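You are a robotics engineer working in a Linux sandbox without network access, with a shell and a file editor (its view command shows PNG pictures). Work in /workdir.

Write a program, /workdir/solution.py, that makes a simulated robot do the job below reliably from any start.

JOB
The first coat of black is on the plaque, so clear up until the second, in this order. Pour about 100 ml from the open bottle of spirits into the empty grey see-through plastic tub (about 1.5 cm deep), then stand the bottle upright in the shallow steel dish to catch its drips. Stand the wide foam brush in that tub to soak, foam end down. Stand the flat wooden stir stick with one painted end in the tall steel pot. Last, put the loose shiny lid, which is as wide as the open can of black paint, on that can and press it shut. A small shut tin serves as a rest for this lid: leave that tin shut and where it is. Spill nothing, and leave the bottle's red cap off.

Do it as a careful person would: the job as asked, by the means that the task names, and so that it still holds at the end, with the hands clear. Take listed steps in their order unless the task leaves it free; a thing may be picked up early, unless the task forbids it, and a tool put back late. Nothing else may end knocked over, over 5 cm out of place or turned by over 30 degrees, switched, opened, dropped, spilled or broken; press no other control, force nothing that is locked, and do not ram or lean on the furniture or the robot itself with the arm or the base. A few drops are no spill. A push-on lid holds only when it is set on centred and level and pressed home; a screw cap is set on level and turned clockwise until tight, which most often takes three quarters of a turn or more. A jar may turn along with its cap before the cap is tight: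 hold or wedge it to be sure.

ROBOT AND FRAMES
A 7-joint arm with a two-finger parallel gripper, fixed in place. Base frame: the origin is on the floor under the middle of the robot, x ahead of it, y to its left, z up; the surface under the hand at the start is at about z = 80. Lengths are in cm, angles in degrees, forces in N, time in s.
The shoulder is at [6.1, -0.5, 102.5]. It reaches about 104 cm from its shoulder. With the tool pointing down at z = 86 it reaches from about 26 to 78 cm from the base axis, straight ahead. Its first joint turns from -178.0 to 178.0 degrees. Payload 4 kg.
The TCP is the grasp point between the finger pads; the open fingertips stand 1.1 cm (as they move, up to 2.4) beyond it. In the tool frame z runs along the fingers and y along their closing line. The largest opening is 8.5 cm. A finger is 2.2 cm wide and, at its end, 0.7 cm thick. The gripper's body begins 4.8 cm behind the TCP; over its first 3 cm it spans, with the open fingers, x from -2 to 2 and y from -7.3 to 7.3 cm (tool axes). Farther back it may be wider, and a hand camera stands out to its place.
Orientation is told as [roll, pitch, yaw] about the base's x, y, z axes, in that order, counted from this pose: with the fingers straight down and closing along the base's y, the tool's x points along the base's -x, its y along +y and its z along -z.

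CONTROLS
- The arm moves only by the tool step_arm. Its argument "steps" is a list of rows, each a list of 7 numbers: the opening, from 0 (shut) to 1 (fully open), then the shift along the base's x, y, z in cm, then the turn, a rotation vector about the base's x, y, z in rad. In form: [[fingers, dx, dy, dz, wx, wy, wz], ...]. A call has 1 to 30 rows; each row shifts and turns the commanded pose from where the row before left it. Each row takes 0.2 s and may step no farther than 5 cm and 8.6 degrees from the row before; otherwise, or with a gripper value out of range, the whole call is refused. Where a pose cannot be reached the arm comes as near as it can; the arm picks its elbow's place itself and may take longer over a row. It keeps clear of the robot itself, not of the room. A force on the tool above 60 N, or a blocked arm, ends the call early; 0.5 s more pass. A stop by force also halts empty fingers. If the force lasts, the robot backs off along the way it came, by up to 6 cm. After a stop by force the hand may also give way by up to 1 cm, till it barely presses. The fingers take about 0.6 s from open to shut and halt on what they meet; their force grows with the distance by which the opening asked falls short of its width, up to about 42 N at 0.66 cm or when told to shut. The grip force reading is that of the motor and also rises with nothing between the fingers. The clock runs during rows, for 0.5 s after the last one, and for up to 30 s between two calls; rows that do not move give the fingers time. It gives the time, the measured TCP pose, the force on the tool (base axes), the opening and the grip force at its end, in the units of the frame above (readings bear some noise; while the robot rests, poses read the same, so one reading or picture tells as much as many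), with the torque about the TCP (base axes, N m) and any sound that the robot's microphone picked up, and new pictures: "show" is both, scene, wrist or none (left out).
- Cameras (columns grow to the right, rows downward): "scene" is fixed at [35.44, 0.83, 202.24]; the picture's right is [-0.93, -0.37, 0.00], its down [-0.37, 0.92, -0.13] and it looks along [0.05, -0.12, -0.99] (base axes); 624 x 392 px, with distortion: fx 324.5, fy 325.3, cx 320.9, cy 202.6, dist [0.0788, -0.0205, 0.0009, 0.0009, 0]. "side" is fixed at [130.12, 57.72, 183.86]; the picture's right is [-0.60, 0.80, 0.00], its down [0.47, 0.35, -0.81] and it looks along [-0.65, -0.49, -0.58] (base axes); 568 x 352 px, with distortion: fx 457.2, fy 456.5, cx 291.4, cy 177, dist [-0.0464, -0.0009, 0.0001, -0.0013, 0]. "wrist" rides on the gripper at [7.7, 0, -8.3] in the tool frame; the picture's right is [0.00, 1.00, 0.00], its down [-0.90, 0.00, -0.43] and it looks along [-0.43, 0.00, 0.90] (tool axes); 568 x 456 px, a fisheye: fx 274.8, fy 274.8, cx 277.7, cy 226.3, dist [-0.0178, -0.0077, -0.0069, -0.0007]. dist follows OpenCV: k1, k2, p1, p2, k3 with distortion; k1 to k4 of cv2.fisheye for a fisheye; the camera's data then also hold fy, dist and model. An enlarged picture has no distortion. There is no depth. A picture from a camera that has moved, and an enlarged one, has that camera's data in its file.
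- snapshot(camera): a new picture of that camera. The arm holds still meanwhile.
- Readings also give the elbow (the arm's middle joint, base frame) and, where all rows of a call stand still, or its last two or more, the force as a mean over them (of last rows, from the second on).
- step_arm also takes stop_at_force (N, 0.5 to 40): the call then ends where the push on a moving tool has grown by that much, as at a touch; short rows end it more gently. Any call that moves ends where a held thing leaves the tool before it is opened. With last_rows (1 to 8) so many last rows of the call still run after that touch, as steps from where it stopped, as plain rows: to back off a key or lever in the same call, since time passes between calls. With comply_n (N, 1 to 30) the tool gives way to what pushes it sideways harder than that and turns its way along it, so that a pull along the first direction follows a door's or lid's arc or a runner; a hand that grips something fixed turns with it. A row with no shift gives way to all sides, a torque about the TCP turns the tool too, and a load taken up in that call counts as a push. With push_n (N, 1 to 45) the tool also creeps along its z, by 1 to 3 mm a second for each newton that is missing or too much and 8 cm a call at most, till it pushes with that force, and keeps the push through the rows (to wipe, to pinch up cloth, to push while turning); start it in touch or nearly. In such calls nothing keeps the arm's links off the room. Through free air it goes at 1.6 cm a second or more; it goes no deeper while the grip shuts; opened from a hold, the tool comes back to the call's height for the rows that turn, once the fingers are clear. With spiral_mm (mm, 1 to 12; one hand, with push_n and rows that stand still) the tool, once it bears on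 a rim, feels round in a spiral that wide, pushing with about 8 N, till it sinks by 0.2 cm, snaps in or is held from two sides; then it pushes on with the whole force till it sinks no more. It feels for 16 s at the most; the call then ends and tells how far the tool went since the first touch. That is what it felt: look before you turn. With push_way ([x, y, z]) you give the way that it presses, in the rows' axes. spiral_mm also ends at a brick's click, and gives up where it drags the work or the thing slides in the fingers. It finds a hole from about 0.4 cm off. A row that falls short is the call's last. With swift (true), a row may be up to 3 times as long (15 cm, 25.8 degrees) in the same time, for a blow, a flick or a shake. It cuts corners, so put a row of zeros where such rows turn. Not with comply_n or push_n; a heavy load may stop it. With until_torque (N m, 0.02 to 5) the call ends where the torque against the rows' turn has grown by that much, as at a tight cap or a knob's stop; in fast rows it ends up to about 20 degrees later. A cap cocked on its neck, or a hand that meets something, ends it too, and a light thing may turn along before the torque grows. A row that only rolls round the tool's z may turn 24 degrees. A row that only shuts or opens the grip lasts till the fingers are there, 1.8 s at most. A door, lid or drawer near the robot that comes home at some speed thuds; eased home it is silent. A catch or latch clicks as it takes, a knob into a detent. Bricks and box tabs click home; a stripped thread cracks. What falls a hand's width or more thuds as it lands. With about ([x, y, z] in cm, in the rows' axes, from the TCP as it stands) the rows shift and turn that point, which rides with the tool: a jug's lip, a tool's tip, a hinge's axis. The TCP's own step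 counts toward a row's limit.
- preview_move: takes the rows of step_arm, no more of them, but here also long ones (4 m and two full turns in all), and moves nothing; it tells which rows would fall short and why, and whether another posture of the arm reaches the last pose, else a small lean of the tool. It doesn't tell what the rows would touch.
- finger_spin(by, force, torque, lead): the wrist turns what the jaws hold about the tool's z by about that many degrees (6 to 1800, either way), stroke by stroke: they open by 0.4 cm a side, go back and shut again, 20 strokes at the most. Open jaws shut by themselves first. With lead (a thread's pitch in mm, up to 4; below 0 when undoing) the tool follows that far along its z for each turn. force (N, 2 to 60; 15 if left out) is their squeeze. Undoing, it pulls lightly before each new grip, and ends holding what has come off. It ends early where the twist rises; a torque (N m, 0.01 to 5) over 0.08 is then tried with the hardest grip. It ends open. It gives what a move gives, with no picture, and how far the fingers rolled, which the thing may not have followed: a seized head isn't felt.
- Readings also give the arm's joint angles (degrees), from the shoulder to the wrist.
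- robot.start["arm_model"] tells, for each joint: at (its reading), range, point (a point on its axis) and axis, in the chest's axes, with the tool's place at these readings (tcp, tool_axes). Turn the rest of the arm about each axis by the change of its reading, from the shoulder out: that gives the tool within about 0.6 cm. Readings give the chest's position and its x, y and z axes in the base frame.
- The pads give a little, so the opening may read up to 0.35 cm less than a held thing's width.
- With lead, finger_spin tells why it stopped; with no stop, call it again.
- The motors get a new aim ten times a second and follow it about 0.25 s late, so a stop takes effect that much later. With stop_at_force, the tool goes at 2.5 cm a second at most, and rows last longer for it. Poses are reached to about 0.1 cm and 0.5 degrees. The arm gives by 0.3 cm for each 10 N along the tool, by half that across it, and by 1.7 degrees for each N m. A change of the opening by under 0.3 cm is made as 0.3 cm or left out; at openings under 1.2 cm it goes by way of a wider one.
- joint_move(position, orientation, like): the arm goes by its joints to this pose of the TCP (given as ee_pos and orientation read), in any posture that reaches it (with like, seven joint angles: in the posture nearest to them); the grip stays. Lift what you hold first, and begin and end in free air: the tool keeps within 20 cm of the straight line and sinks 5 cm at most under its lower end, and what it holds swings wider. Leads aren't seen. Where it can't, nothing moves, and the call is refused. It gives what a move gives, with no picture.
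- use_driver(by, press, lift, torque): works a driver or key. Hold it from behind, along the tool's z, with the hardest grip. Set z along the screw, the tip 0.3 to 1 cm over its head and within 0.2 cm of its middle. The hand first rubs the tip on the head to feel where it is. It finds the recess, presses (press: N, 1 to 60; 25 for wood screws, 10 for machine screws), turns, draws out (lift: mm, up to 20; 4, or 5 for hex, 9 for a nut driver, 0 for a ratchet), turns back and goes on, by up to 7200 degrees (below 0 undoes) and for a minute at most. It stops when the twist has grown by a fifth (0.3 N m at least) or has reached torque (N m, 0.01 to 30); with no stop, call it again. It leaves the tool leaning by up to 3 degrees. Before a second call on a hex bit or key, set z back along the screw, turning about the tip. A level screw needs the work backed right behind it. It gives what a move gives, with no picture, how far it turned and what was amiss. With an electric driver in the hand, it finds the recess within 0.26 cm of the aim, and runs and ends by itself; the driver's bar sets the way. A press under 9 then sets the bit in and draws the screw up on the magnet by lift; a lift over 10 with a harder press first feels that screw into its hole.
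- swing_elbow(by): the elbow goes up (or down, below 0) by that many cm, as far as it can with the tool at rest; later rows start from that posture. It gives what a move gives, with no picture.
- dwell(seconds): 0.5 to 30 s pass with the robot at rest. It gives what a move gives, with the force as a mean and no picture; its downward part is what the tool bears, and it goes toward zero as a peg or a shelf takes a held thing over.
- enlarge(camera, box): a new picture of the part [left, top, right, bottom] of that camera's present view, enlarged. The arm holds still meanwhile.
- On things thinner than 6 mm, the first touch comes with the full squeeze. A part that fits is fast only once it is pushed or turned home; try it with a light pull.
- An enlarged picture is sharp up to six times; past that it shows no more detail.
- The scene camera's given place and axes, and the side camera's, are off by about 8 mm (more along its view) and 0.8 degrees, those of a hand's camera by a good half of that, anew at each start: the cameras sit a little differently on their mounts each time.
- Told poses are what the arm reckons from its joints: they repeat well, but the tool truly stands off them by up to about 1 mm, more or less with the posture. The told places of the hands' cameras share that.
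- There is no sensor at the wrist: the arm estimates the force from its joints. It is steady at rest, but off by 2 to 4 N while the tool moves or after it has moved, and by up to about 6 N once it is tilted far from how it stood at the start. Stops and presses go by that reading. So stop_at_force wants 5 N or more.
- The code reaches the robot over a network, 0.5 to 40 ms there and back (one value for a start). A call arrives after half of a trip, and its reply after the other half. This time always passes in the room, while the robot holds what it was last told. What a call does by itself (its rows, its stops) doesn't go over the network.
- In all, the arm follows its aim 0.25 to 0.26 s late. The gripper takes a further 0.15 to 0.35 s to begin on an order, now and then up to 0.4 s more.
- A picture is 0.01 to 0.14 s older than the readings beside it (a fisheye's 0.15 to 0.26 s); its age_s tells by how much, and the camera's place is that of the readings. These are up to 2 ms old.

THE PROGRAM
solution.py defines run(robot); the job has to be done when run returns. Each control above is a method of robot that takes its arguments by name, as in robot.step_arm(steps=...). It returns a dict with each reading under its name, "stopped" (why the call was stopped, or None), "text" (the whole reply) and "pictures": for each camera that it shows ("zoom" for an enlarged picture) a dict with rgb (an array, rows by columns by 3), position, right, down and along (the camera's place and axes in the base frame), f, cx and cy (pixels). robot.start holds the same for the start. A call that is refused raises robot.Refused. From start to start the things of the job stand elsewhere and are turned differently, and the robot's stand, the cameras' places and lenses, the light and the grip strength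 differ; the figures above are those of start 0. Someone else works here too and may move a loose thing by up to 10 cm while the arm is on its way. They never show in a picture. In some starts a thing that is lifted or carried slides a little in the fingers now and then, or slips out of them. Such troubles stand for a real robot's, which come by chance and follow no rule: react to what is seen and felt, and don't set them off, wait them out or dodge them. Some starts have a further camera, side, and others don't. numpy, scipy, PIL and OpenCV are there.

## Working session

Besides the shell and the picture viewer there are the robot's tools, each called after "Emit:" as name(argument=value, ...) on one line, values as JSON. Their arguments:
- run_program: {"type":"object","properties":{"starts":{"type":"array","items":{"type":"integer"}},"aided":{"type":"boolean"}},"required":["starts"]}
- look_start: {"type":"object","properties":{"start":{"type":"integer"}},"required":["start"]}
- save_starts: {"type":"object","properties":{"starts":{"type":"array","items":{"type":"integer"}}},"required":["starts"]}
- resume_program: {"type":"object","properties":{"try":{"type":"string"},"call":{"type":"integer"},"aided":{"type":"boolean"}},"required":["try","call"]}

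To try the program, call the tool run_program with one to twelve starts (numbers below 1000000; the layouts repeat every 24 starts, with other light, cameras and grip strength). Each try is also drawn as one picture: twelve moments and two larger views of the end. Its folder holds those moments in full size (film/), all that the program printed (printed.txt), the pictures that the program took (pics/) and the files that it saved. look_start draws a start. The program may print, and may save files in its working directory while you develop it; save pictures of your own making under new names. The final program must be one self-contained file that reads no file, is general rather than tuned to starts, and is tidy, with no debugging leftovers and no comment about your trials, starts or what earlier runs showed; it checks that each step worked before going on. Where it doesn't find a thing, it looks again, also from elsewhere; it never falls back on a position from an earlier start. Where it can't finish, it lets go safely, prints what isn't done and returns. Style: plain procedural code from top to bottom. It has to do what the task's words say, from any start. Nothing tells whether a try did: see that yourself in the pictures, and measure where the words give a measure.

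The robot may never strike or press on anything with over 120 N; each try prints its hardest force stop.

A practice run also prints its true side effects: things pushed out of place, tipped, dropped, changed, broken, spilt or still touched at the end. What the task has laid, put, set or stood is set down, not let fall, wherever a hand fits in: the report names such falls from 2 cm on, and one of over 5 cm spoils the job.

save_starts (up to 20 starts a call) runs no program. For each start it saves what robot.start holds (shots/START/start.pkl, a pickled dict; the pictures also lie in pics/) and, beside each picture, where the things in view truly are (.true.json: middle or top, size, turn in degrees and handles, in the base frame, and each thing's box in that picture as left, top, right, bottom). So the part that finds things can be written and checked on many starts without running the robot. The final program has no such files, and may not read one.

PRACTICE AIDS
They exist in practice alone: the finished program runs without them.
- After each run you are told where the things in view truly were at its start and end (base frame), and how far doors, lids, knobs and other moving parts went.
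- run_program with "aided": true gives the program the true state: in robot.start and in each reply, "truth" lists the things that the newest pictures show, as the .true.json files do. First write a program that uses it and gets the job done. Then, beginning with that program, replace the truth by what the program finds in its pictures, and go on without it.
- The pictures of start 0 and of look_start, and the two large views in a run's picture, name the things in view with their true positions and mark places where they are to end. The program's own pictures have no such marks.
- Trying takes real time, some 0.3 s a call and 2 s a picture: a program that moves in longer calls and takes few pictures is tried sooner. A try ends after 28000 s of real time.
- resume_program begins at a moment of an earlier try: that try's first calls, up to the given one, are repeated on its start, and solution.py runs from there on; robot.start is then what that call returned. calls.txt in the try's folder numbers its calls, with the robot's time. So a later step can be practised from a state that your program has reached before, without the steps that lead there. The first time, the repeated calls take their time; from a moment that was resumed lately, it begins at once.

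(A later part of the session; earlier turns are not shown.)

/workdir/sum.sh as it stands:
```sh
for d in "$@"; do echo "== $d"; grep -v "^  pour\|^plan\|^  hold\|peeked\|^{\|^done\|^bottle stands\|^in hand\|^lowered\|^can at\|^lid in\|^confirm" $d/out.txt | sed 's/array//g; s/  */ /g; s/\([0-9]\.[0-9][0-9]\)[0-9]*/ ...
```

Emit:
run_program(starts=[164,165,166,167,168,170,171,172,173,174,175,176], aided=true)

```text
start 164: the program ran to its end; ended at 486 s after 307 calls; force stops 0; side effects: none; picture: runs/037_start164/film.png
truly, at the start (base frame, cm): spirits bottle middle [62.3, 20.6, 92.1], turned 177.0 degrees; rinsing tub middle [61.6, 1.1, 84.7], turned 0.0 degrees; dish top [33.9, 33.9, 80.4], turned 135.0 degrees; wide foam brush middle [56.1, -24.8, 81.8], turned -41.0 degrees; stir stick middle [52.8, 22.3, 80.2], turned 88.0 degrees; brush pot middle [30.9, -40.2, 85.2], turned 109.0 degrees; black enamel can middle [75.7, -1.9, 85.4], turned 87.0 degrees; black enamel can lid middle [38.0, -10.0, 87.9], turned -90.0 degrees; small enamel tin middle [38.0, -10.0, 83.5], turned -90.0 degrees
truly, at the end (base frame, cm): spirits bottle middle [33.9, 33.8, 92.5], turned -70.0 degrees; rinsing tub middle [61.7, 1.2, 84.8], turned -1.0 degrees; dish top [33.9, 33.9, 80.4], turned 135.0 degrees; wide foam brush middle [62.8, 3.2, 91.6], turned -123.0 degrees; stir stick middle [35.8, -39.4, 93.1], turned -170.0 degrees; brush pot middle [31.0, -40.2, 85.2], turned 110.0 degrees; black enamel can middle [75.7, -1.9, 85.4], turned 87.0 degrees; black enamel can lid middle [75.7, -1.9, 90.8], turned -101.0 degrees; wide foam brush head middle [61.9, 1.8, 83.4]; paint can key middle [100.0, 4.8, 80.3], turned -90.0 degrees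; lid middle [38.0, -10.0, 87.3], turned -90.0 degrees
truly, parts that move: turntable tray turns from 0 (shut) to 360 (open) degrees: 0.1 at the start, 0.1 to 0.1 on the way, 0.1 at the end

start 165: the program ran to its end; ended at 421 s after 294 calls; force stops 0; side effects: none; picture: runs/037_start165/film.png
truly, at the start (base frame, cm): spirits bottle middle [65.1, 36.6, 92.1], turned 43.0 degrees; rinsing tub middle [61.1, 16.7, 84.7], turned 79.0 degrees; dish top [38.6, 38.2, 80.4], turned -133.0 degrees; wide foam brush middle [59.3, -6.9, 80.8], turned 60.0 degrees; stir stick middle [51.0, 18.0, 80.2], turned -90.0 degrees; brush pot middle [37.8, -45.9, 85.2], turned 32.0 degrees; black enamel can middle [81.7, 11.6, 85.4], turned 47.0 degrees; steel parts dish middle [38.6, 38.2, 82.0], turned -133.0 degrees
truly, at the end (base frame, cm): spirits bottle middle [38.4, 38.3, 92.5], turned 151.0 degrees; rinsing tub middle [61.1, 16.7, 84.7], turned 79.0 degrees; dish top [38.6, 38.2, 80.4], turned -133.0 degrees; wide foam brush middle [65.7, 16.8, 90.4], turned -179.0 degrees; stir stick middle [42.5, -44.9, 93.1], turned -168.0 degrees; brush pot middle [37.8, -45.9, 85.2], turned 32.0 degrees; black enamel can middle [81.7, 11.6, 85.4], turned 47.0 degrees; black enamel can lid middle [81.7, 11.6, 90.8], turned -83.0 degrees; wide foam brush head middle [61.2, 16.7, 83.4]; paint can key middle [105.0, 9.8, 80.3], turned -90.0 degrees; dust rag middle [85.2, 43.3, 80.3], its own corners [[70.9, 56.0, 80.3], [72.3, 30.0, 80.4], [98.6, 31.2, 80.3], [97.1, 57.1, 80.4]], 100% lying open
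truly, parts that move: left table drawer slides from 0 (shut) to 320 (open) mm: 0 at the start, 0 to 0 on the way, 0 at the end; turntable tray turns from 0 (shut) to 360 (open) degrees: -0 at the start, -0 to -0 on the way, -0 at the end

start 166: the program ran to its end; ended at 448 s after 299 calls; force stops 0; side effects: none; picture: runs/037_start166/film.png
truly, at the start (base frame, cm): spirits bottle middle [75.0, -7.9, 92.1], turned 49.0 degrees; rinsing tub middle [60.5, -24.0, 84.7], turned -9.0 degrees; dish top [62.2, 16.0, 80.4], turned -18.0 degrees; wide foam brush middle [51.5, -44.7, 80.8], turned -79.0 degrees; stir stick middle [56.3, -15.0, 80.2], turned 48.0 degrees; brush pot middle [0.7, -41.6, 85.2], turned -115.0 degrees; black enamel can middle [69.9, -53.2, 85.4], turned -99.0 degrees; black enamel can lid middle [26.9, -26.9, 87.9], turned -135.0 degrees
truly, at the end (base frame, cm): spirits bottle middle [62.2, 15.9, 92.5], turned 55.0 degrees; rinsing tub middle [60.5, -24.0, 84.7], turned -9.0 degrees; dish top [62.2, 16.0, 80.4], turned -18.0 degrees; wide foam brush middle [62.3, -22.0, 92.3], turned -125.0 degrees; stir stick middle [4.9, -43.9, 93.2], turned 151.0 degrees; brush pot middle [0.7, -41.6, 85.2], turned -115.0 degrees; black enamel can middle [70.0, -53.2, 85.4], turned -99.0 degrees; black enamel can lid middle [70.0, -53.2, 90.8], turned -67.0 degrees; paint can key middle [81.2, -60.2, 80.3], turned -135.0 degrees; wide foam brush head middle [61.6, -23.0, 84.1]; desk fan vanes middle [112.5, -50.6, 106.5], turned to 0.0 degrees (shut 0.0, open 180.0)
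truly, parts that move: turntable tray turns from 0 (shut) to 360 (open) degrees: -0 at the start, -0 to -0 on the way, -0 at the end; desk fan vanes turns from 0 (shut) to 180 (open) degrees: 0 at the start, 0 to 0 on the way, 0 at the end; desk fan speed dial turns from 0 (shut) to 120 (open) degrees: 0 at the start, 0 to 0 on the way, 0 at the end

start 167: the program ran to its end; ended at 437 s after 326 calls; force stops 0; side effects: rinse jar was pushed out of place; foam brush was dropped, not set down; picture: runs/037_start167/film.png
truly, at the start (base frame, cm): spirits bottle middle [69.4, -16.0, 92.1], turned -23.0 degrees; rinsing tub middle [49.8, -34.9, 84.7], turned 124.0 degrees; dish top [58.3, 8.0, 80.4], turned 126.0 degrees; wide foam brush middle [31.9, -47.7, 80.8], turned 17.0 degrees; stir stick middle [44.7, -26.2, 80.2], turned 36.0 degrees; brush pot middle [9.3, -52.1, 85.2], turned 118.0 degrees; black enamel can middle [60.3, -47.0, 85.4], turned 120.0 degrees; black enamel can lid middle [19.8, -33.9, 87.9], turned -135.0 degrees; small enamel tin middle [19.8, -33.9, 83.5], turned -135.0 degrees; wide foam brush head middle [39.9, -45.3, 81.1]
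truly, at the end (base frame, cm): spirits bottle middle [58.2, 8.0, 92.5], turned -20.0 degrees; rinsing tub middle [52.7, -29.8, 84.7], turned -27.0 degrees; dish top [58.3, 8.0, 80.4], turned 126.0 degrees; wide foam brush middle [58.8, -31.7, 80.8], turned 78.0 degrees; stir stick middle [44.7, -26.2, 80.2], turned 36.0 degrees; brush pot middle [9.3, -52.1, 85.2], turned 118.0 degrees; black enamel can middle [65.0, -45.8, 85.4], turned 133.0 degrees; wide foam brush head middle [59.9, -23.5, 81.9]; black enamel can lid middle [19.8, -33.9, 87.9], turned -135.0 degrees
truly, parts that move: desk fan vanes turns from 0 (shut) to 180 (open) degrees: 0 at the start, 0 to 0 on the way, 0 at the end; turntable tray turns from 0 (shut) to 360 (open) degrees: -0 at the start, -0 to -0 on the way, -0 at the end

start 168: the program ran to its end; ended at 448 s after 302 calls; force stops 0; side effects: none; picture: runs/037_start168/film.png
truly, at the start (base frame, cm): spirits bottle middle [59.1, 28.1, 92.1], turned -37.0 degrees; rinsing tub middle [55.2, 4.0, 84.7], turned 128.0 degrees; dish top [30.5, 14.7, 80.4], turned -19.0 degrees; wide foam brush middle [61.3, -28.2, 80.8], turned -114.0 degrees; stir stick middle [46.0, -2.0, 80.2], turned -90.0 degrees; brush pot middle [27.5, -49.2, 85.2], turned -129.0 degrees; black enamel can middle [80.4, -13.8, 85.4], turned -111.0 degrees; steel parts dish middle [30.5, 14.7, 82.0], turned -19.0 degrees; black enamel can lid middle [38.0, -25.0, 87.9], turned -90.0 degrees; lid middle [50.0, 30.0, 81.1], turned -90.0 degrees; small enamel tin middle [38.0, -25.0, 83.5], turned -90.0 degrees
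truly, at the end (base frame, cm): spirits bottle middle [30.5, 15.0, 92.5], turned -63.0 degrees; rinsing tub middle [55.2, 4.0, 84.7], turned 128.0 degrees; wide foam brush middle [56.0, 7.1, 92.0], turned -107.0 degrees; stir stick middle [32.3, -49.1, 93.1], turned -178.0 degrees; brush pot middle [27.5, -49.2, 85.2], turned -129.0 degrees; black enamel can middle [80.7, -13.8, 85.4], turned -111.0 degrees; black enamel can lid middle [80.7, -13.8, 90.8], turned -103.0 degrees; paint can key middle [100.0, -10.2, 80.3], turned -90.0 degrees; wide foam brush head middle [55.4, 5.1, 83.9]; dust rag middle [80.2, 23.3, 80.3], its own corners [[65.9, 36.0, 80.3], [67.3, 10.0, 80.4], [93.6, 11.2, 80.3], [92.1, 37.1, 80.4]], 100% lying open
truly, parts that move: desk fan vanes turns from 0 (shut) to 180 (open) degrees: 0 at the start, 0 to 0 on the way, 0 at the end; turntable tray turns from 0 (shut) to 360 (open) degrees: -0 at the start, -0 to -0 on the way, -0 at the end

start 170: the program ran to its end; ended at 463 s after 290 calls; force stops 0; side effects: none; picture: runs/037_start170/film.png
truly, at the start (base frame, cm): spirits bottle middle [60.4, 52.6, 92.1], turned 118.0 degrees; rinsing tub middle [64.1, 17.1, 84.7], turned -16.0 degrees; dish top [33.5, 36.2, 80.4], turned -177.0 degrees; wide foam brush middle [53.0, -0.4, 80.8], turned 57.0 degrees; stir stick middle [48.0, 28.6, 80.2], turned 79.0 degrees; brush pot middle [31.8, -12.4, 85.2], turned -108.0 degrees; black enamel can middle [85.1, 6.7, 85.4], turned -48.0 degrees; steel parts dish middle [33.5, 36.2, 82.0], turned -177.0 degrees; black enamel can lid middle [38.0, 5.0, 87.9], turned -90.0 degrees; small enamel tin middle [38.0, 5.0, 83.5], turned -90.0 degrees
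truly, at the end (base frame, cm): spirits bottle middle [33.5, 36.1, 92.5], turned -173.0 degrees; rinsing tub middle [64.1, 17.2, 84.8], turned -15.0 degrees; dish top [33.5, 36.2, 80.4], turned -177.0 degrees; wide foam brush middle [62.6, 19.9, 91.6], turned -60.0 degrees; stir stick middle [32.4, -17.2, 93.1], turned 96.0 degrees; brush pot middle [31.8, -12.4, 85.2], turned -108.0 degrees; black enamel can middle [85.2, 6.7, 85.4], turned -48.0 degrees; black enamel can lid middle [85.2, 6.7, 90.8], turned -37.0 degrees; wide foam brush head middle [63.6, 18.0, 83.5]; paint can key middle [100.0, 19.8, 80.3], turned -90.0 degrees; half-painted plaque middle [78.7, -31.0, 82.8], turned -68.0 degrees; scrap pine board middle [79.9, -30.1, 80.9], turned -68.0 degrees
truly, parts that move: turntable tray turns from 0 (shut) to 360 (open) degrees: -0 at the start, -0 to -0 on the way, -0 at the end

start 171: the program ran to its end; ended at 476 s after 290 calls; force stops 0; side effects: none; picture: runs/037_start171/film.png
truly, at the start (base frame, cm): spirits bottle middle [67.9, -15.7, 92.1], turned -141.0 degrees; rinsing tub middle [61.2, -27.3, 84.7], turned 145.0 degrees; dish top [49.8, 3.4, 80.4], turned -31.0 degrees; wide foam brush middle [42.7, -41.5, 80.8], turned 4.0 degrees; stir stick middle [52.3, -19.8, 80.2], turned -135.0 degrees; brush pot middle [7.8, -33.9, 85.2], turned -28.0 degrees; black enamel can middle [63.3, -55.6, 85.4], turned -50.0 degrees; black enamel can lid middle [30.4, -30.4, 87.9], turned -135.0 degrees; small enamel tin middle [30.4, -30.4, 83.5], turned -135.0 degrees
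truly, at the end (base frame, cm): spirits bottle middle [49.8, 3.4, 92.5], turned -123.0 degrees; rinsing tub middle [61.2, -27.3, 84.7], turned 145.0 degrees; dish top [49.8, 3.4, 80.4], turned -31.0 degrees; wide foam brush middle [61.5, -31.7, 90.0], turned 91.0 degrees; stir stick middle [12.2, -35.9, 93.1], turned 156.0 degrees; brush pot middle [7.8, -33.9, 85.2], turned -28.0 degrees; black enamel can middle [63.4, -55.8, 85.4], turned -50.0 degrees; black enamel can lid middle [63.4, -55.8, 90.8], turned -82.0 degrees; paint can key middle [84.7, -63.8, 80.3], turned -135.0 degrees; wide foam brush head middle [61.4, -26.7, 83.4]
truly, parts that move: middle table drawer slides from 0 (shut) to 320 (open) mm: 0 at the start, 0 to 0 on the way, 0 at the end; turntable tray turns from 0 (shut) to 360 (open) degrees: -0 at the start, -0 to -0 on the way, -0 at the end

start 172: the program ran to its end; ended at 417 s after 263 calls; force stops 0; side effects: none; picture: runs/037_start172/film.png
truly, at the start (base frame, cm): spirits bottle middle [77.7, -8.4, 92.1], turned 46.0 degrees; rinsing tub middle [60.3, -27.4, 84.7], turned 48.0 degrees; dish top [52.5, 12.8, 80.4], turned 60.0 degrees; wide foam brush middle [42.3, -36.1, 80.8], turned 22.0 degrees; stir stick middle [53.7, -10.6, 80.2], turned -136.0 degrees; brush pot middle [1.3, -39.6, 85.2], turned -170.0 degrees; black enamel can middle [58.7, -48.1, 85.4], turned -13.0 degrees; black enamel can lid middle [26.9, -26.9, 87.9], turned -135.0 degrees; small enamel tin middle [26.9, -26.9, 83.5], turned -135.0 degrees; wide foam brush head middle [50.1, -33.0, 81.1]
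truly, at the end (base frame, cm): spirits bottle middle [52.7, 13.0, 92.5], turned 53.0 degrees; rinsing tub middle [60.3, -27.4, 84.7], turned 48.0 degrees; dish top [52.5, 12.8, 80.4], turned 60.0 degrees; wide foam brush middle [60.9, -32.0, 90.5], turned 99.0 degrees; stir stick middle [4.8, -42.9, 93.1], turned 138.0 degrees; brush pot middle [1.3, -39.6, 85.2], turned -170.0 degrees; black enamel can middle [58.7, -48.1, 85.4], turned -13.0 degrees; black enamel can lid middle [58.7, -48.1, 90.8], turned -165.0 degrees; wide foam brush head middle [60.3, -27.5, 83.5]; paint can key middle [81.2, -60.2, 80.3], turned -135.0 degrees; lid middle [26.9, -26.9, 87.3], turned -135.0 degrees; small enamel tin middle [26.9, -26.9, 83.5], turned -135.0 degrees
truly, parts that move: left table drawer slides from 0 (shut) to 320 (open) mm: 0 at the start, 0 to 0 on the way, 0 at the end; turntable tray turns from 0 (shut) to 360 (open) degrees: -0 at the start, -0 to -0 on the way, -0 at the end

start 173: the program ran to its end; ended at 433 s after 275 calls; force stops 0; side effects: none; picture: runs/037_start173/film.png
truly, at the start (base frame, cm): spirits bottle middle [60.5, -26.8, 92.1], turned 147.0 degrees; rinsing tub middle [50.1, -35.1, 84.7], turned -95.0 degrees; dish top [53.0, 14.1, 80.4], turned -121.0 degrees; wide foam brush middle [25.0, -44.6, 80.8], turned -166.0 degrees; stir stick middle [45.3, -19.8, 80.2], turned -135.0 degrees; brush pot middle [4.6, -49.1, 85.2], turned -72.0 degrees; black enamel can middle [57.4, -63.4, 85.4], turned 53.0 degrees; black enamel can lid middle [23.3, -30.4, 87.9], turned -135.0 degrees; small enamel tin middle [23.3, -30.4, 83.5], turned -135.0 degrees; wide foam brush head middle [16.9, -46.6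, 81.1]
truly, at the end (base frame, cm): spirits bottle middle [53.2, 14.2, 92.5], turned -155.0 degrees; rinsing tub middle [50.1, -35.1, 84.7], turned -95.0 degrees; dish top [53.0, 14.1, 80.4], turned -121.0 degrees; wide foam brush middle [52.8, -33.5, 92.1], turned -149.0 degrees; stir stick middle [9.1, -51.0, 93.1], turned 156.0 degrees; brush pot middle [4.6, -49.1, 85.2], turned -72.0 degrees; black enamel can middle [57.5, -63.4, 85.4], turned 53.0 degrees; black enamel can lid middle [57.5, -63.4, 90.8], turned -164.0 degrees; paint can key middle [77.7, -63.8, 80.3], turned -135.0 degrees; wide foam brush head middle [51.1, -34.5, 83.9]; half-painted plaque middle [26.7, -84.6, 82.8], turned -113.0 degrees; scrap pine board middle [28.2, -84.8, 80.9], turned -113.0 degrees
truly, parts that move: desk fan speed dial turns from 0 (shut) to 120 (open) degrees: 0 at the start, 0 to 0 on the way, 0 at the end; turntable tray turns from 0 (shut) to 360 (open) degrees: -0 at the start, -0 to -0 on the way, -0 at the end; left table drawer slides from 0 (shut) to 320 (open) mm: 0 at the start, 0 to 0 on the way, 0 at the end

start 174: the program ran to its end; ended at 457 s after 291 calls; force stops 0; side effects: none; picture: runs/037_start174/film.png
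truly, at the start (base frame, cm): spirits bottle middle [57.6, -25.4, 92.1], turned 134.0 degrees; rinsing tub middle [46.9, -31.3, 84.7], turned -20.0 degrees; dish top [57.6, 2.8, 80.4], turned 49.0 degrees; wide foam brush middle [23.0, -53.5, 80.8], turned 29.0 degrees; stir stick middle [33.1, -32.0, 80.2], turned 140.0 degrees; brush pot middle [5.2, -43.4, 85.2], turned 22.0 degrees; black enamel can middle [59.7, -63.6, 85.4], turned -64.0 degrees; black enamel can lid middle [19.8, -33.9, 87.9], turned -135.0 degrees; small enamel tin middle [19.8, -33.9, 83.5], turned -135.0 degrees; steel parts dish middle [57.6, 2.8, 82.0], turned 49.0 degrees
truly, at the end (base frame, cm): spirits bottle middle [57.6, 2.7, 92.5], turned -170.0 degrees; rinsing tub middle [46.9, -31.3, 84.7], turned -20.0 degrees; dish top [57.6, 2.8, 80.4], turned 49.0 degrees; wide foam brush middle [47.9, -31.3, 92.7], turned 123.0 degrees; stir stick middle [9.9, -44.6, 93.2], turned 165.0 degrees; brush pot middle [5.2, -43.4, 85.2], turned 22.0 degrees; black enamel can middle [59.7, -63.7, 85.4], turned -64.0 degrees; black enamel can lid middle [59.7, -63.7, 90.8], turned -108.0 degrees; paint can key middle [74.1, -67.3, 80.3], turned -135.0 degrees; wide foam brush head middle [47.4, -30.6, 84.4]
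truly, parts that move: desk fan vanes turns from 0 (shut) to 180 (open) degrees: 0 at the start, 0 to 0 on the way, 0 at the end; turntable tray turns from 0 (shut) to 360 (open) degrees: -0 at the start, -0 to -0 on the way, -0 at the end; desk fan speed dial turns from 0 (shut) to 120 (open) degrees: 0 at the start, 0 to 0 on the way, 0 at the end

start 175: the program ran to its end; ended at 524 s after 326 calls; force stops 0; side effects: none; picture: runs/037_start175/film.png
truly, at the start (base frame, cm): spirits bottle middle [64.8, -13.0, 92.1], turned 39.0 degrees; rinsing tub middle [56.9, -26.6, 84.7], turned -76.0 degrees; dish top [47.7, 6.4, 80.4], turned 97.0 degrees; wide foam brush middle [20.7, -53.0, 80.8], turned -168.0 degrees; stir stick middle [41.2, -25.7, 80.2], turned -134.0 degrees; brush pot middle [4.7, -31.5, 85.2], turned -72.0 degrees; black enamel can middle [49.4, -53.8, 85.4], turned -121.0 degrees; black enamel can lid middle [23.3, -30.4, 87.9], turned -135.0 degrees; small enamel tin middle [23.3, -30.4, 83.5], turned -135.0 degrees; wide foam brush head middle [12.5, -54.6, 81.1]
truly, at the end (base frame, cm): spirits bottle middle [47.8, 6.6, 92.5], turned 48.0 degrees; rinsing tub middle [57.4, -26.6, 84.7], turned -73.0 degrees; dish top [47.7, 6.4, 80.4], turned 97.0 degrees; wide foam brush middle [53.7, -28.7, 89.8], turned 30.0 degrees; stir stick middle [0.4, -33.8, 93.1], turned 28.0 degrees; brush pot middle [4.7, -31.5, 85.2], turned -72.0 degrees; black enamel can middle [49.5, -53.8, 85.4], turned -122.0 degrees; black enamel can lid middle [49.5, -53.8, 90.8], turned -55.0 degrees; wide foam brush head middle [58.1, -26.1, 83.2]; lid middle [23.3, -30.4, 87.3], turned -135.0 degrees; paint can key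 middle [77.7, -63.7, 80.3], turned -135.0 degrees; small enamel tin middle [23.3, -30.4, 83.5], turned -135.0 degrees; half-painted plaque middle [26.7, -84.6, 82.8], turned -113.0 degrees; scrap pine board middle [28.2, -84.8, 80.9], turned -113.0 degrees
truly, parts that move: left table drawer slides from 0 (shut) to 320 (open) mm: 0 at the start, 0 to 0 on the way, 0 at the end; turntable tray turns from 0 (shut) to 360 (open) degrees: 0 at the start, 0 to 0 on the way, 0 at the end; middle table drawer slides from 0 (shut) to 320 (open) mm: 0 at the start, 0 to 0 on the way, 0 at the end

start 176: the program ran to its end; ended at 469 s after 286 calls; force stops 0; side effects: none; picture: runs/037_start176/film.png
truly, at the start (base frame, cm): spirits bottle middle [69.0, -12.0, 92.1], turned -135.0 degrees; rinsing tub middle [58.3, -25.1, 84.7], turned 16.0 degrees; dish top [49.6, 12.7, 80.4], turned -158.0 degrees; wide foam brush middle [36.8, -40.6, 80.8], turned -163.0 degrees; stir stick middle [48.8, -16.3, 80.2], turned -135.0 degrees; brush pot middle [9.3, -33.9, 85.2], turned -19.0 degrees; black enamel can middle [71.8, -51.4, 85.4], turned 1.0 degrees; black enamel can lid middle [26.9, -26.9, 87.9], turned -135.0 degrees; small enamel tin middle [26.9, -26.9, 83.5], turned -135.0 degrees; wide foam brush head middle [28.8, -43.1, 81.1]
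truly, at the end (base frame, cm): spirits bottle middle [49.5, 12.6, 92.5], turned -108.0 degrees; rinsing tub middle [58.3, -25.1, 84.7], turned 16.0 degrees; dish top [49.6, 12.7, 80.4], turned -158.0 degrees; wide foam brush middle [60.3, -24.0, 92.3], turned -150.0 degrees; stir stick middle [13.3, -36.4, 93.2], turned 148.0 degrees; brush pot middle [9.3, -33.9, 85.2], turned -19.0 degrees; black enamel can middle [72.0, -51.6, 85.4], turned 1.0 degrees; black enamel can lid middle [72.0, -51.6, 90.8], turned -75.0 degrees; paint can key middle [81.2, -60.2, 80.3], turned -135.0 degrees; wide foam brush head middle [59.5, -24.5, 84.0]; desk fan vanes middle [112.5, -50.6, 106.5], turned to 0.0 degrees (shut 0.0, open 180.0); dust rag middle [90.9, -22.5, 80.3], its own corners [[89.7, -3.4, 80.3], [72.4, -22.8, 80.4], [91.8, -40.6, 80.3], [109.1, -21.2, 80.4]], 100% lying open; desk fan speed dial middle [109.8, -51.5, 84.7], turned to 0.0 degrees (shut 0.0, open 120.0)
truly, parts that move: desk fan speed dial turns from 0 (shut) to 120 (open) degrees: 0 at the start, 0 to 0 on the way, 0 at the end; left table drawer slides from 0 (shut) to 320 (open) mm: 0 at the start, 0 to 0 on the way, 0 at the end; turntable tray turns from 0 (shut) to 360 (open) degrees: -0 at the start, -0 to -0 on the way, -0 at the end; desk fan vanes turns from 0 (shut) to 180 (open) degrees: 0 at the start, 0 to 0 on the way, 0 at the end
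```

```bash
cd /workdir; sh sum.sh runs/037* | sed 's/leans \([a-z]*\) \([0-9.]*\) [^|]*|/\1 \2|/g; s/cameras [^|]*|//'
```

```text
== runs/037_start164
NO SIDE|poured 92 fill 287 line 1.97|brush 0.4|brush 0.54 (10)|stick 0.74|press 19 snap |All done.|
== runs/037_start165
poured 90 fill 244 line 1.71|brush 0.66|stick 0.53|press 19 snap |All done.|
== runs/037_start166
NO SIDE|poured 92 fill 266 line 1.63|poured 99 fill 258 line 1.84|brush 0.83|stick 0.73|press 19 snap |All done.|
== runs/037_start167
NO SIDE|poured 90 fill 248 line 1.91|stand the brush in the tub: the brush does not go down into the tub.|      3 stand the brush in the tub: the tub is not to be seen.|      6 stand the brush in the tub: the brush does not go down into the tub.|Not done: stand the brush in the tub; stand the stick in the pot; shut the can.|
== runs/037_start168
poured 92 fill 274 line 1.78|brush 0.82|stick 0.67|press 19 snap |All done.|
== runs/037_start170
NO SIDE|poured 92 fill 337 line 1.75|brush 0.59|stick 0.82|press 19 snap |All done.|
== runs/037_start171
NO SIDE|poured 90 fill 263 line 1.76|brush 0.78|stand the stick in the pot: the fingers missed the stick.|stick 0.77|press 19 snap |All done.|
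== runs/037_start172
NO SIDE|poured 90 fill 319 line 1.77|brush 0.87|stick 0.77|press 19 snap |All done.|
== runs/037_start173
NO SIDE|poured 91 fill 328 line 1.95|brush 0.58|stick 0.68|press 19 snap |All done.|
== runs/037_start174
NO SIDE|poured 91 fill 262 line 1.93|brush 0.35|brush 0.72 (10)|stick 0.82|press 19 snap |All done.|
== runs/037_start175
NO SIDE|poured 90 fill 295 line 1.80|stand the brush in the tub: a move ended early (stopped in row 5: the held thing left the tool|brush 0.05|brush 0.73 (10)|brush 0.63|stick 0.74|press 19 snap |All done.|
== runs/037_start176
NO SIDE|poured 96 fill 310 line 1.73|brush 0.4|brush 0.65 (10)|stick 0.84|press 19 snap |All done.|
```

```bash
cd /workdir && grep -v "^  pour\|^  hold" runs/037_start167/out.txt | cut -c1-200 | sed -n 15,42p; grep -n "^# stand_long" -A45 runs/037_start167/spy.txt | head -60 | cut -c1-130
```

```text
confirm dish (1.6, 1, array([-0.  ,  0.04]))
plan rise 0.2 idx 2 0.0s
bottle stands 1.2795356922881247 [ 0.22 -0.19]
done stand the bottle in the dish 186.7
plan take the brush 10.1 idx 0 10.0s
in hand brush 1 [0.96 0.96] [ 2.63 -0.04  4.02] [0.84 0.   0.55] [3.11 0.11 3.91] [ 0.85 -0.02  0.53] [array([ 2.79, -0.07,  4.24]), array([ 9.78, -0.24,  8.76])]
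plan stand the brush 8.3 idx 318 0.7s
plan look from nearby 2.7 idx 46 0.1s
peeked [ 49.77 -35.11  84.75]
in hand brush 2 [0.48 0.49] [ 2.63 -0.04  4.02] [0.84 0.   0.55] [2.79 0.08 4.09] [ 0.84 -0.02  0.55] [array([ 2.62, -0.08,  4.87]), array([ 8.32, -0.14, 10.94])]
lowered brush 7.3
Trying to stand the brush in the tub: the brush does not go down into the tub.
plan stand the brush 6.0 idx 337 0.8s
plan look from nearby 2.8 idx 84 0.1s
peeked [ 49.78 -35.1   84.75]
Trying to stand the brush in the tub: the tub is not to be seen.
plan stand the brush 9.2 idx 75 0.9s
plan look from nearby 2.9 idx 46 0.1s
peeked [ 49.78 -35.1   84.75]
Trying to stand the brush in the tub: the tub is not to be seen.
plan stand the brush 7.0 idx 66 1.0s
plan look from nearby 2.8 idx 46 0.1s
peeked [ 49.78 -35.1   84.75]
Trying to stand the brush in the tub: the tub is not to be seen.
plan stand the brush 7.0 idx 66 0.8s
plan look from nearby 2.8 idx 46 0.1s
peeked [ 49.78 -35.1   84.75]
plan stand the brush 5.5 idx 66 1.0s
117:# stand_long ('brush',)
118-# approach ('brush',)
119-# find ('brush',)
120-142 dwell t=187.9 p=[52.07, 12.61, 104.71] o=[-0.3, 77.9, 143.3] F=[0.65, 1.56, 0.39] gap=8.5 g=0.1 q=[46, 32, -12, 119, -95, 
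121-# plan 
122-145 step_arm t=203.3 p=[52.07, 12.61, 104.71] o=[-0.3, 77.9, 143.3] F=[0.76, 1.52, 0.34] gap=4.06 g=0.0 q=[46, 32, -12, 119, -
123-146 joint_move t=205.4 p=[53.98, 15.75, 129.68] o=[-67.2, 60.6, 78.2] F=[2.7, 2.6, 1.8] gap=4.06 g=0.1 q=[45, 12, -12, 93, -98
124-147 joint_move t=208.9 p=[78.26, -5.95, 126.38] o=[-9.9, 79.6, 147.1] F=[-0.6, 1.6, 1.8] gap=4.06 g=0.0 q=[3, 21, -6, 88, -77,
125-148 joint_move t=212.3 p=[69.81, -38.67, 110.98] o=[33.4, 50.9, -155.7] F=[0.1, 1.6, 3.4] gap=4.06 g=0.0 q=[-43, 30, -6, 83, -
126-149 joint_move t=215.8 p=[27.35, -49.12, 96.73] o=[-0.1, 34.9, -163.5] F=[2.6, -0.4, 2.6] gap=4.06 g=0.1 q=[-86, 38, 0, 77, -3
127-150 dwell t=216.8 p=[27.4, -49.13, 96.72] o=[-0.2, 34.9, -163.4] F=[2.53, -0.44, 2.49] gap=4.06 g=0.1 q=[-86, 38, 0, 77, -35, 
128-153 step_arm t=220.8 p=[27.48, -49.23, 92.62] o=[-0.2, 35.0, -163.4] F=[1.1, -0.1, 2.6] gap=4.06 g=0.2 q=[-86, 41, -1, 80, -36
129-154 dwell t=221.9 p=[27.46, -49.24, 92.66] o=[-0.1, 34.9, -163.4] F=[0.99, -0.03, 3.57] gap=4.06 g=0.0 q=[-86, 41, -1, 80, -36
130-157 step_arm t=225.0 p=[27.35, -49.23, 83.9] o=[-0.2, 35.0, -163.5] F=[0.9, 0.3, 1.3] gap=4.06 g=0.1 q=[-87, 48, -2, 84, -37, 
131-158 step_arm t=227.4 p=[27.39, -49.23, 82.45] o=[-0.1, 34.9, -163.4] F=[-0.3, 0.8, 3.9] gap=4.06 g=0.1 q=[-87, 50, -3, 85, -38
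132-159 step_arm t=228.3 p=[27.42, -49.24, 82.58] o=[-0.1, 34.9, -163.4] F=[1.3, 0.0, -0.1] gap=4.06 g=0.0 q=[-87, 50, -3, 85, -38
133-# grasp ('brush',)
134-160 step_arm t=230.4 p=[27.42, -49.26, 82.63] o=[-0.1, 34.9, -163.4] F=[1.04, -0.44, 1.51] gap=1.13 g=25.3 q=[-87, 50, -3, 85,
135-161 step_arm t=232.5 p=[27.41, -49.25, 96.77] o=[0.1, 35.0, -162.9] F=[-0.1, 0.9, -1.7] gap=1.09 g=26.0 q=[-86, 38, -2, 77, -3
136-# bring ('tub',)
137-# plan 
138-163 step_arm t=237.9 p=[49.55, -35.77, 109.04] o=[-0.2, -47.8, -104.7] F=[0.8, -0.1, -0.3] gap=1.09 g=26.1 q=[-8, 30, 13, 77, 
139-164 dwell t=238.9 p=[49.63, -35.78, 109.14] o=[-0.2, -47.6, -104.6] F=[0.42, -0.04, -2.36] gap=1.09 g=25.8 q=[-8, 30, 13, 76, 
140-# find ('tub',)
141-167 dwell t=240.1 p=[49.63, -35.78, 109.14] o=[-0.2, -47.6, -104.6] F=[0.43, -0.04, -2.47] gap=1.09 g=25.4 q=[-8, 30, 13, 76, 
142-# peek 
143-# plan 
144-171 joint_move t=242.0 p=[44.98, -35.06, 127.36] o=[13.7, -45.3, -114.7] F=[2.9, 1.5, -2.6] gap=1.09 g=26.2 q=[-9, 17, 13, 63,
145-172 joint_move t=247.3 p=[55.5, -29.88, 116.11] o=[45.4, 4.2, -179.1] F=[1.2, -0.6, 0.2] gap=1.09 g=26.0 q=[-4, 24, 9, 72, 41,
146-173 joint_move t=252.6 p=[62.11, -21.16, 103.22] o=[0.2, 39.8, 106.7] F=[0.6, -1.4, 1.2] gap=1.09 g=26.0 q=[-1, 30, 3, 81, 42,
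147-174 dwell t=253.7 p=[62.11, -21.16, 103.25] o=[0.2, 39.8, 106.7] F=[0.49, -1.31, 1.26] gap=1.09 g=25.7 q=[-1, 30, 3, 81, 42, 6
148-177 step_arm t=260.6 p=[51.09, -31.39, 109.09] o=[30.0, -32.5, -150.4] F=[2.8, 0.4, -2.4] gap=1.09 g=25.8 q=[-20, 30, -13, 74,
149-178 step_arm t=262.9 p=[49.65, -35.65, 109.12] o=[0.2, -47.6, -105.4] F=[1.0, 0.6, -3.0] gap=1.09 g=25.3 q=[-25, 32, -17, 75, 
150-180 step_arm t=264.2 p=[49.65, -35.64, 109.13] o=[0.2, -47.6, -105.5] F=[0.9, 0.6, -2.9] gap=1.09 g=25.6 q=[-25, 32, -17, 75, 
151-181 step_arm t=265.8 p=[49.61, -35.69, 107.6] o=[0.2, -47.6, -105.5] F=[0.6, -0.2, -2.3] gap=1.09 g=26.0 q=[-25, 32, -16, 77, 
152-182 step_arm t=267.6 p=[49.56, -35.68, 105.23] o=[0.1, -47.6, -105.0] F=[2.9, -0.7, -1.6] gap=1.09 g=25.7 q=[-25, 33, -16, 80,
153-183 step_arm t=269.1 p=[49.67, -35.72, 103.9] o=[0.2, -47.6, -105.0] F=[-0.5, 0.5, 0.1] gap=1.09 g=26.4 q=[-25, 34, -16, 81, 5
154-184 step_arm t=270.4 p=[49.59, -35.72, 109.1] o=[0.0, -47.9, -105.1] F=[2.8, 1.1, -2.8] gap=1.09 g=25.4 q=[-24, 32, -16, 76, 5
155-# recover 
156-185 dwell t=271.4 p=[49.59, -35.71, 109.08] o=[-0.1, -48.0, -105.1] F=[1.07, 1.19, -2.23] gap=1.09 g=25.2 q=[-24, 32, -16, 76,
157:# stand_long ('brush',)
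158-# bring ('tub',)
159-# plan 
160-186 step_arm t=273.4 p=[49.83, -35.68, 109.11] o=[-0.1, -47.5, -90.0] F=[0.5, -1.1, -3.1] gap=1.09 g=25.8 q=[-29, 24, -19, 88,
161-187 dwell t=274.4 p=[49.87, -35.68, 109.11] o=[-0.1, -47.4, -90.0] F=[1.9, 1.43, -1.41] gap=1.09 g=26.4 q=[-29, 24, -19, 87, 5
162-# find ('tub',)
163-190 dwell t=275.6 p=[49.84, -35.68, 109.12] o=[-0.1, -47.4, -90.0] F=[1.45, 1.26, -2.18] gap=1.09 g=25.8 q=[-29, 24, -19, 87, 
164-# peek 
165-# plan 
166-194 joint_move t=277.7 p=[47.78, -34.46, 129.33] o=[17.0, -51.0, -103.4] F=[3.2, 1.5, -1.4] gap=1.09 g=25.7 q=[-28, 12, -18, 7
167-195 joint_move t=280.8 p=[41.06, -38.57, 118.22] o=[20.1, -4.0, -136.7] F=[2.7, 0.7, -1.7] gap=1.09 g=25.3 q=[-51, 14, -9, 68,
168-196 joint_move t=284.0 p=[38.02, -47.57, 124.77] o=[16.0, 43.0, -173.1] F=[0.7, 2.4, -2.2] gap=1.09 g=25.9 q=[-75, 16, 0, 67, 
169-197 joint_move t=285.4 p=[38.83, -50.14, 103.22] o=[0.0, 40.2, 176.3] F=[0.9, 1.1, 1.5] gap=1.09 g=26.3 q=[-76, 31, -1, 82, -4
170-198 dwell t=286.4 p=[38.83, -50.13, 103.29] o=[0.0, 40.1, 176.4] F=[-0.1, 0.92, 1.51] gap=1.09 g=25.8 q=[-76, 31, -1, 81, -44,
171-# recover 
172-201 dwell t=287.6 p=[38.83, -50.13, 103.25] o=[0.0, 40.1, 176.4] F=[-0.07, 1.39, 1.38] gap=1.09 g=25.6 q=[-76, 31, -1, 81, -44
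173:# stand_long ('brush',)
174-# bring ('tub',)
175-# plan 
176-202 step_arm t=293.9 p=[52.02, -31.31, 108.58] o=[0.6, -65.6, -120.4] F=[0.3, -0.5, -2.4] gap=1.09 g=25.6 q=[3, 47, 22, 62, 46
```

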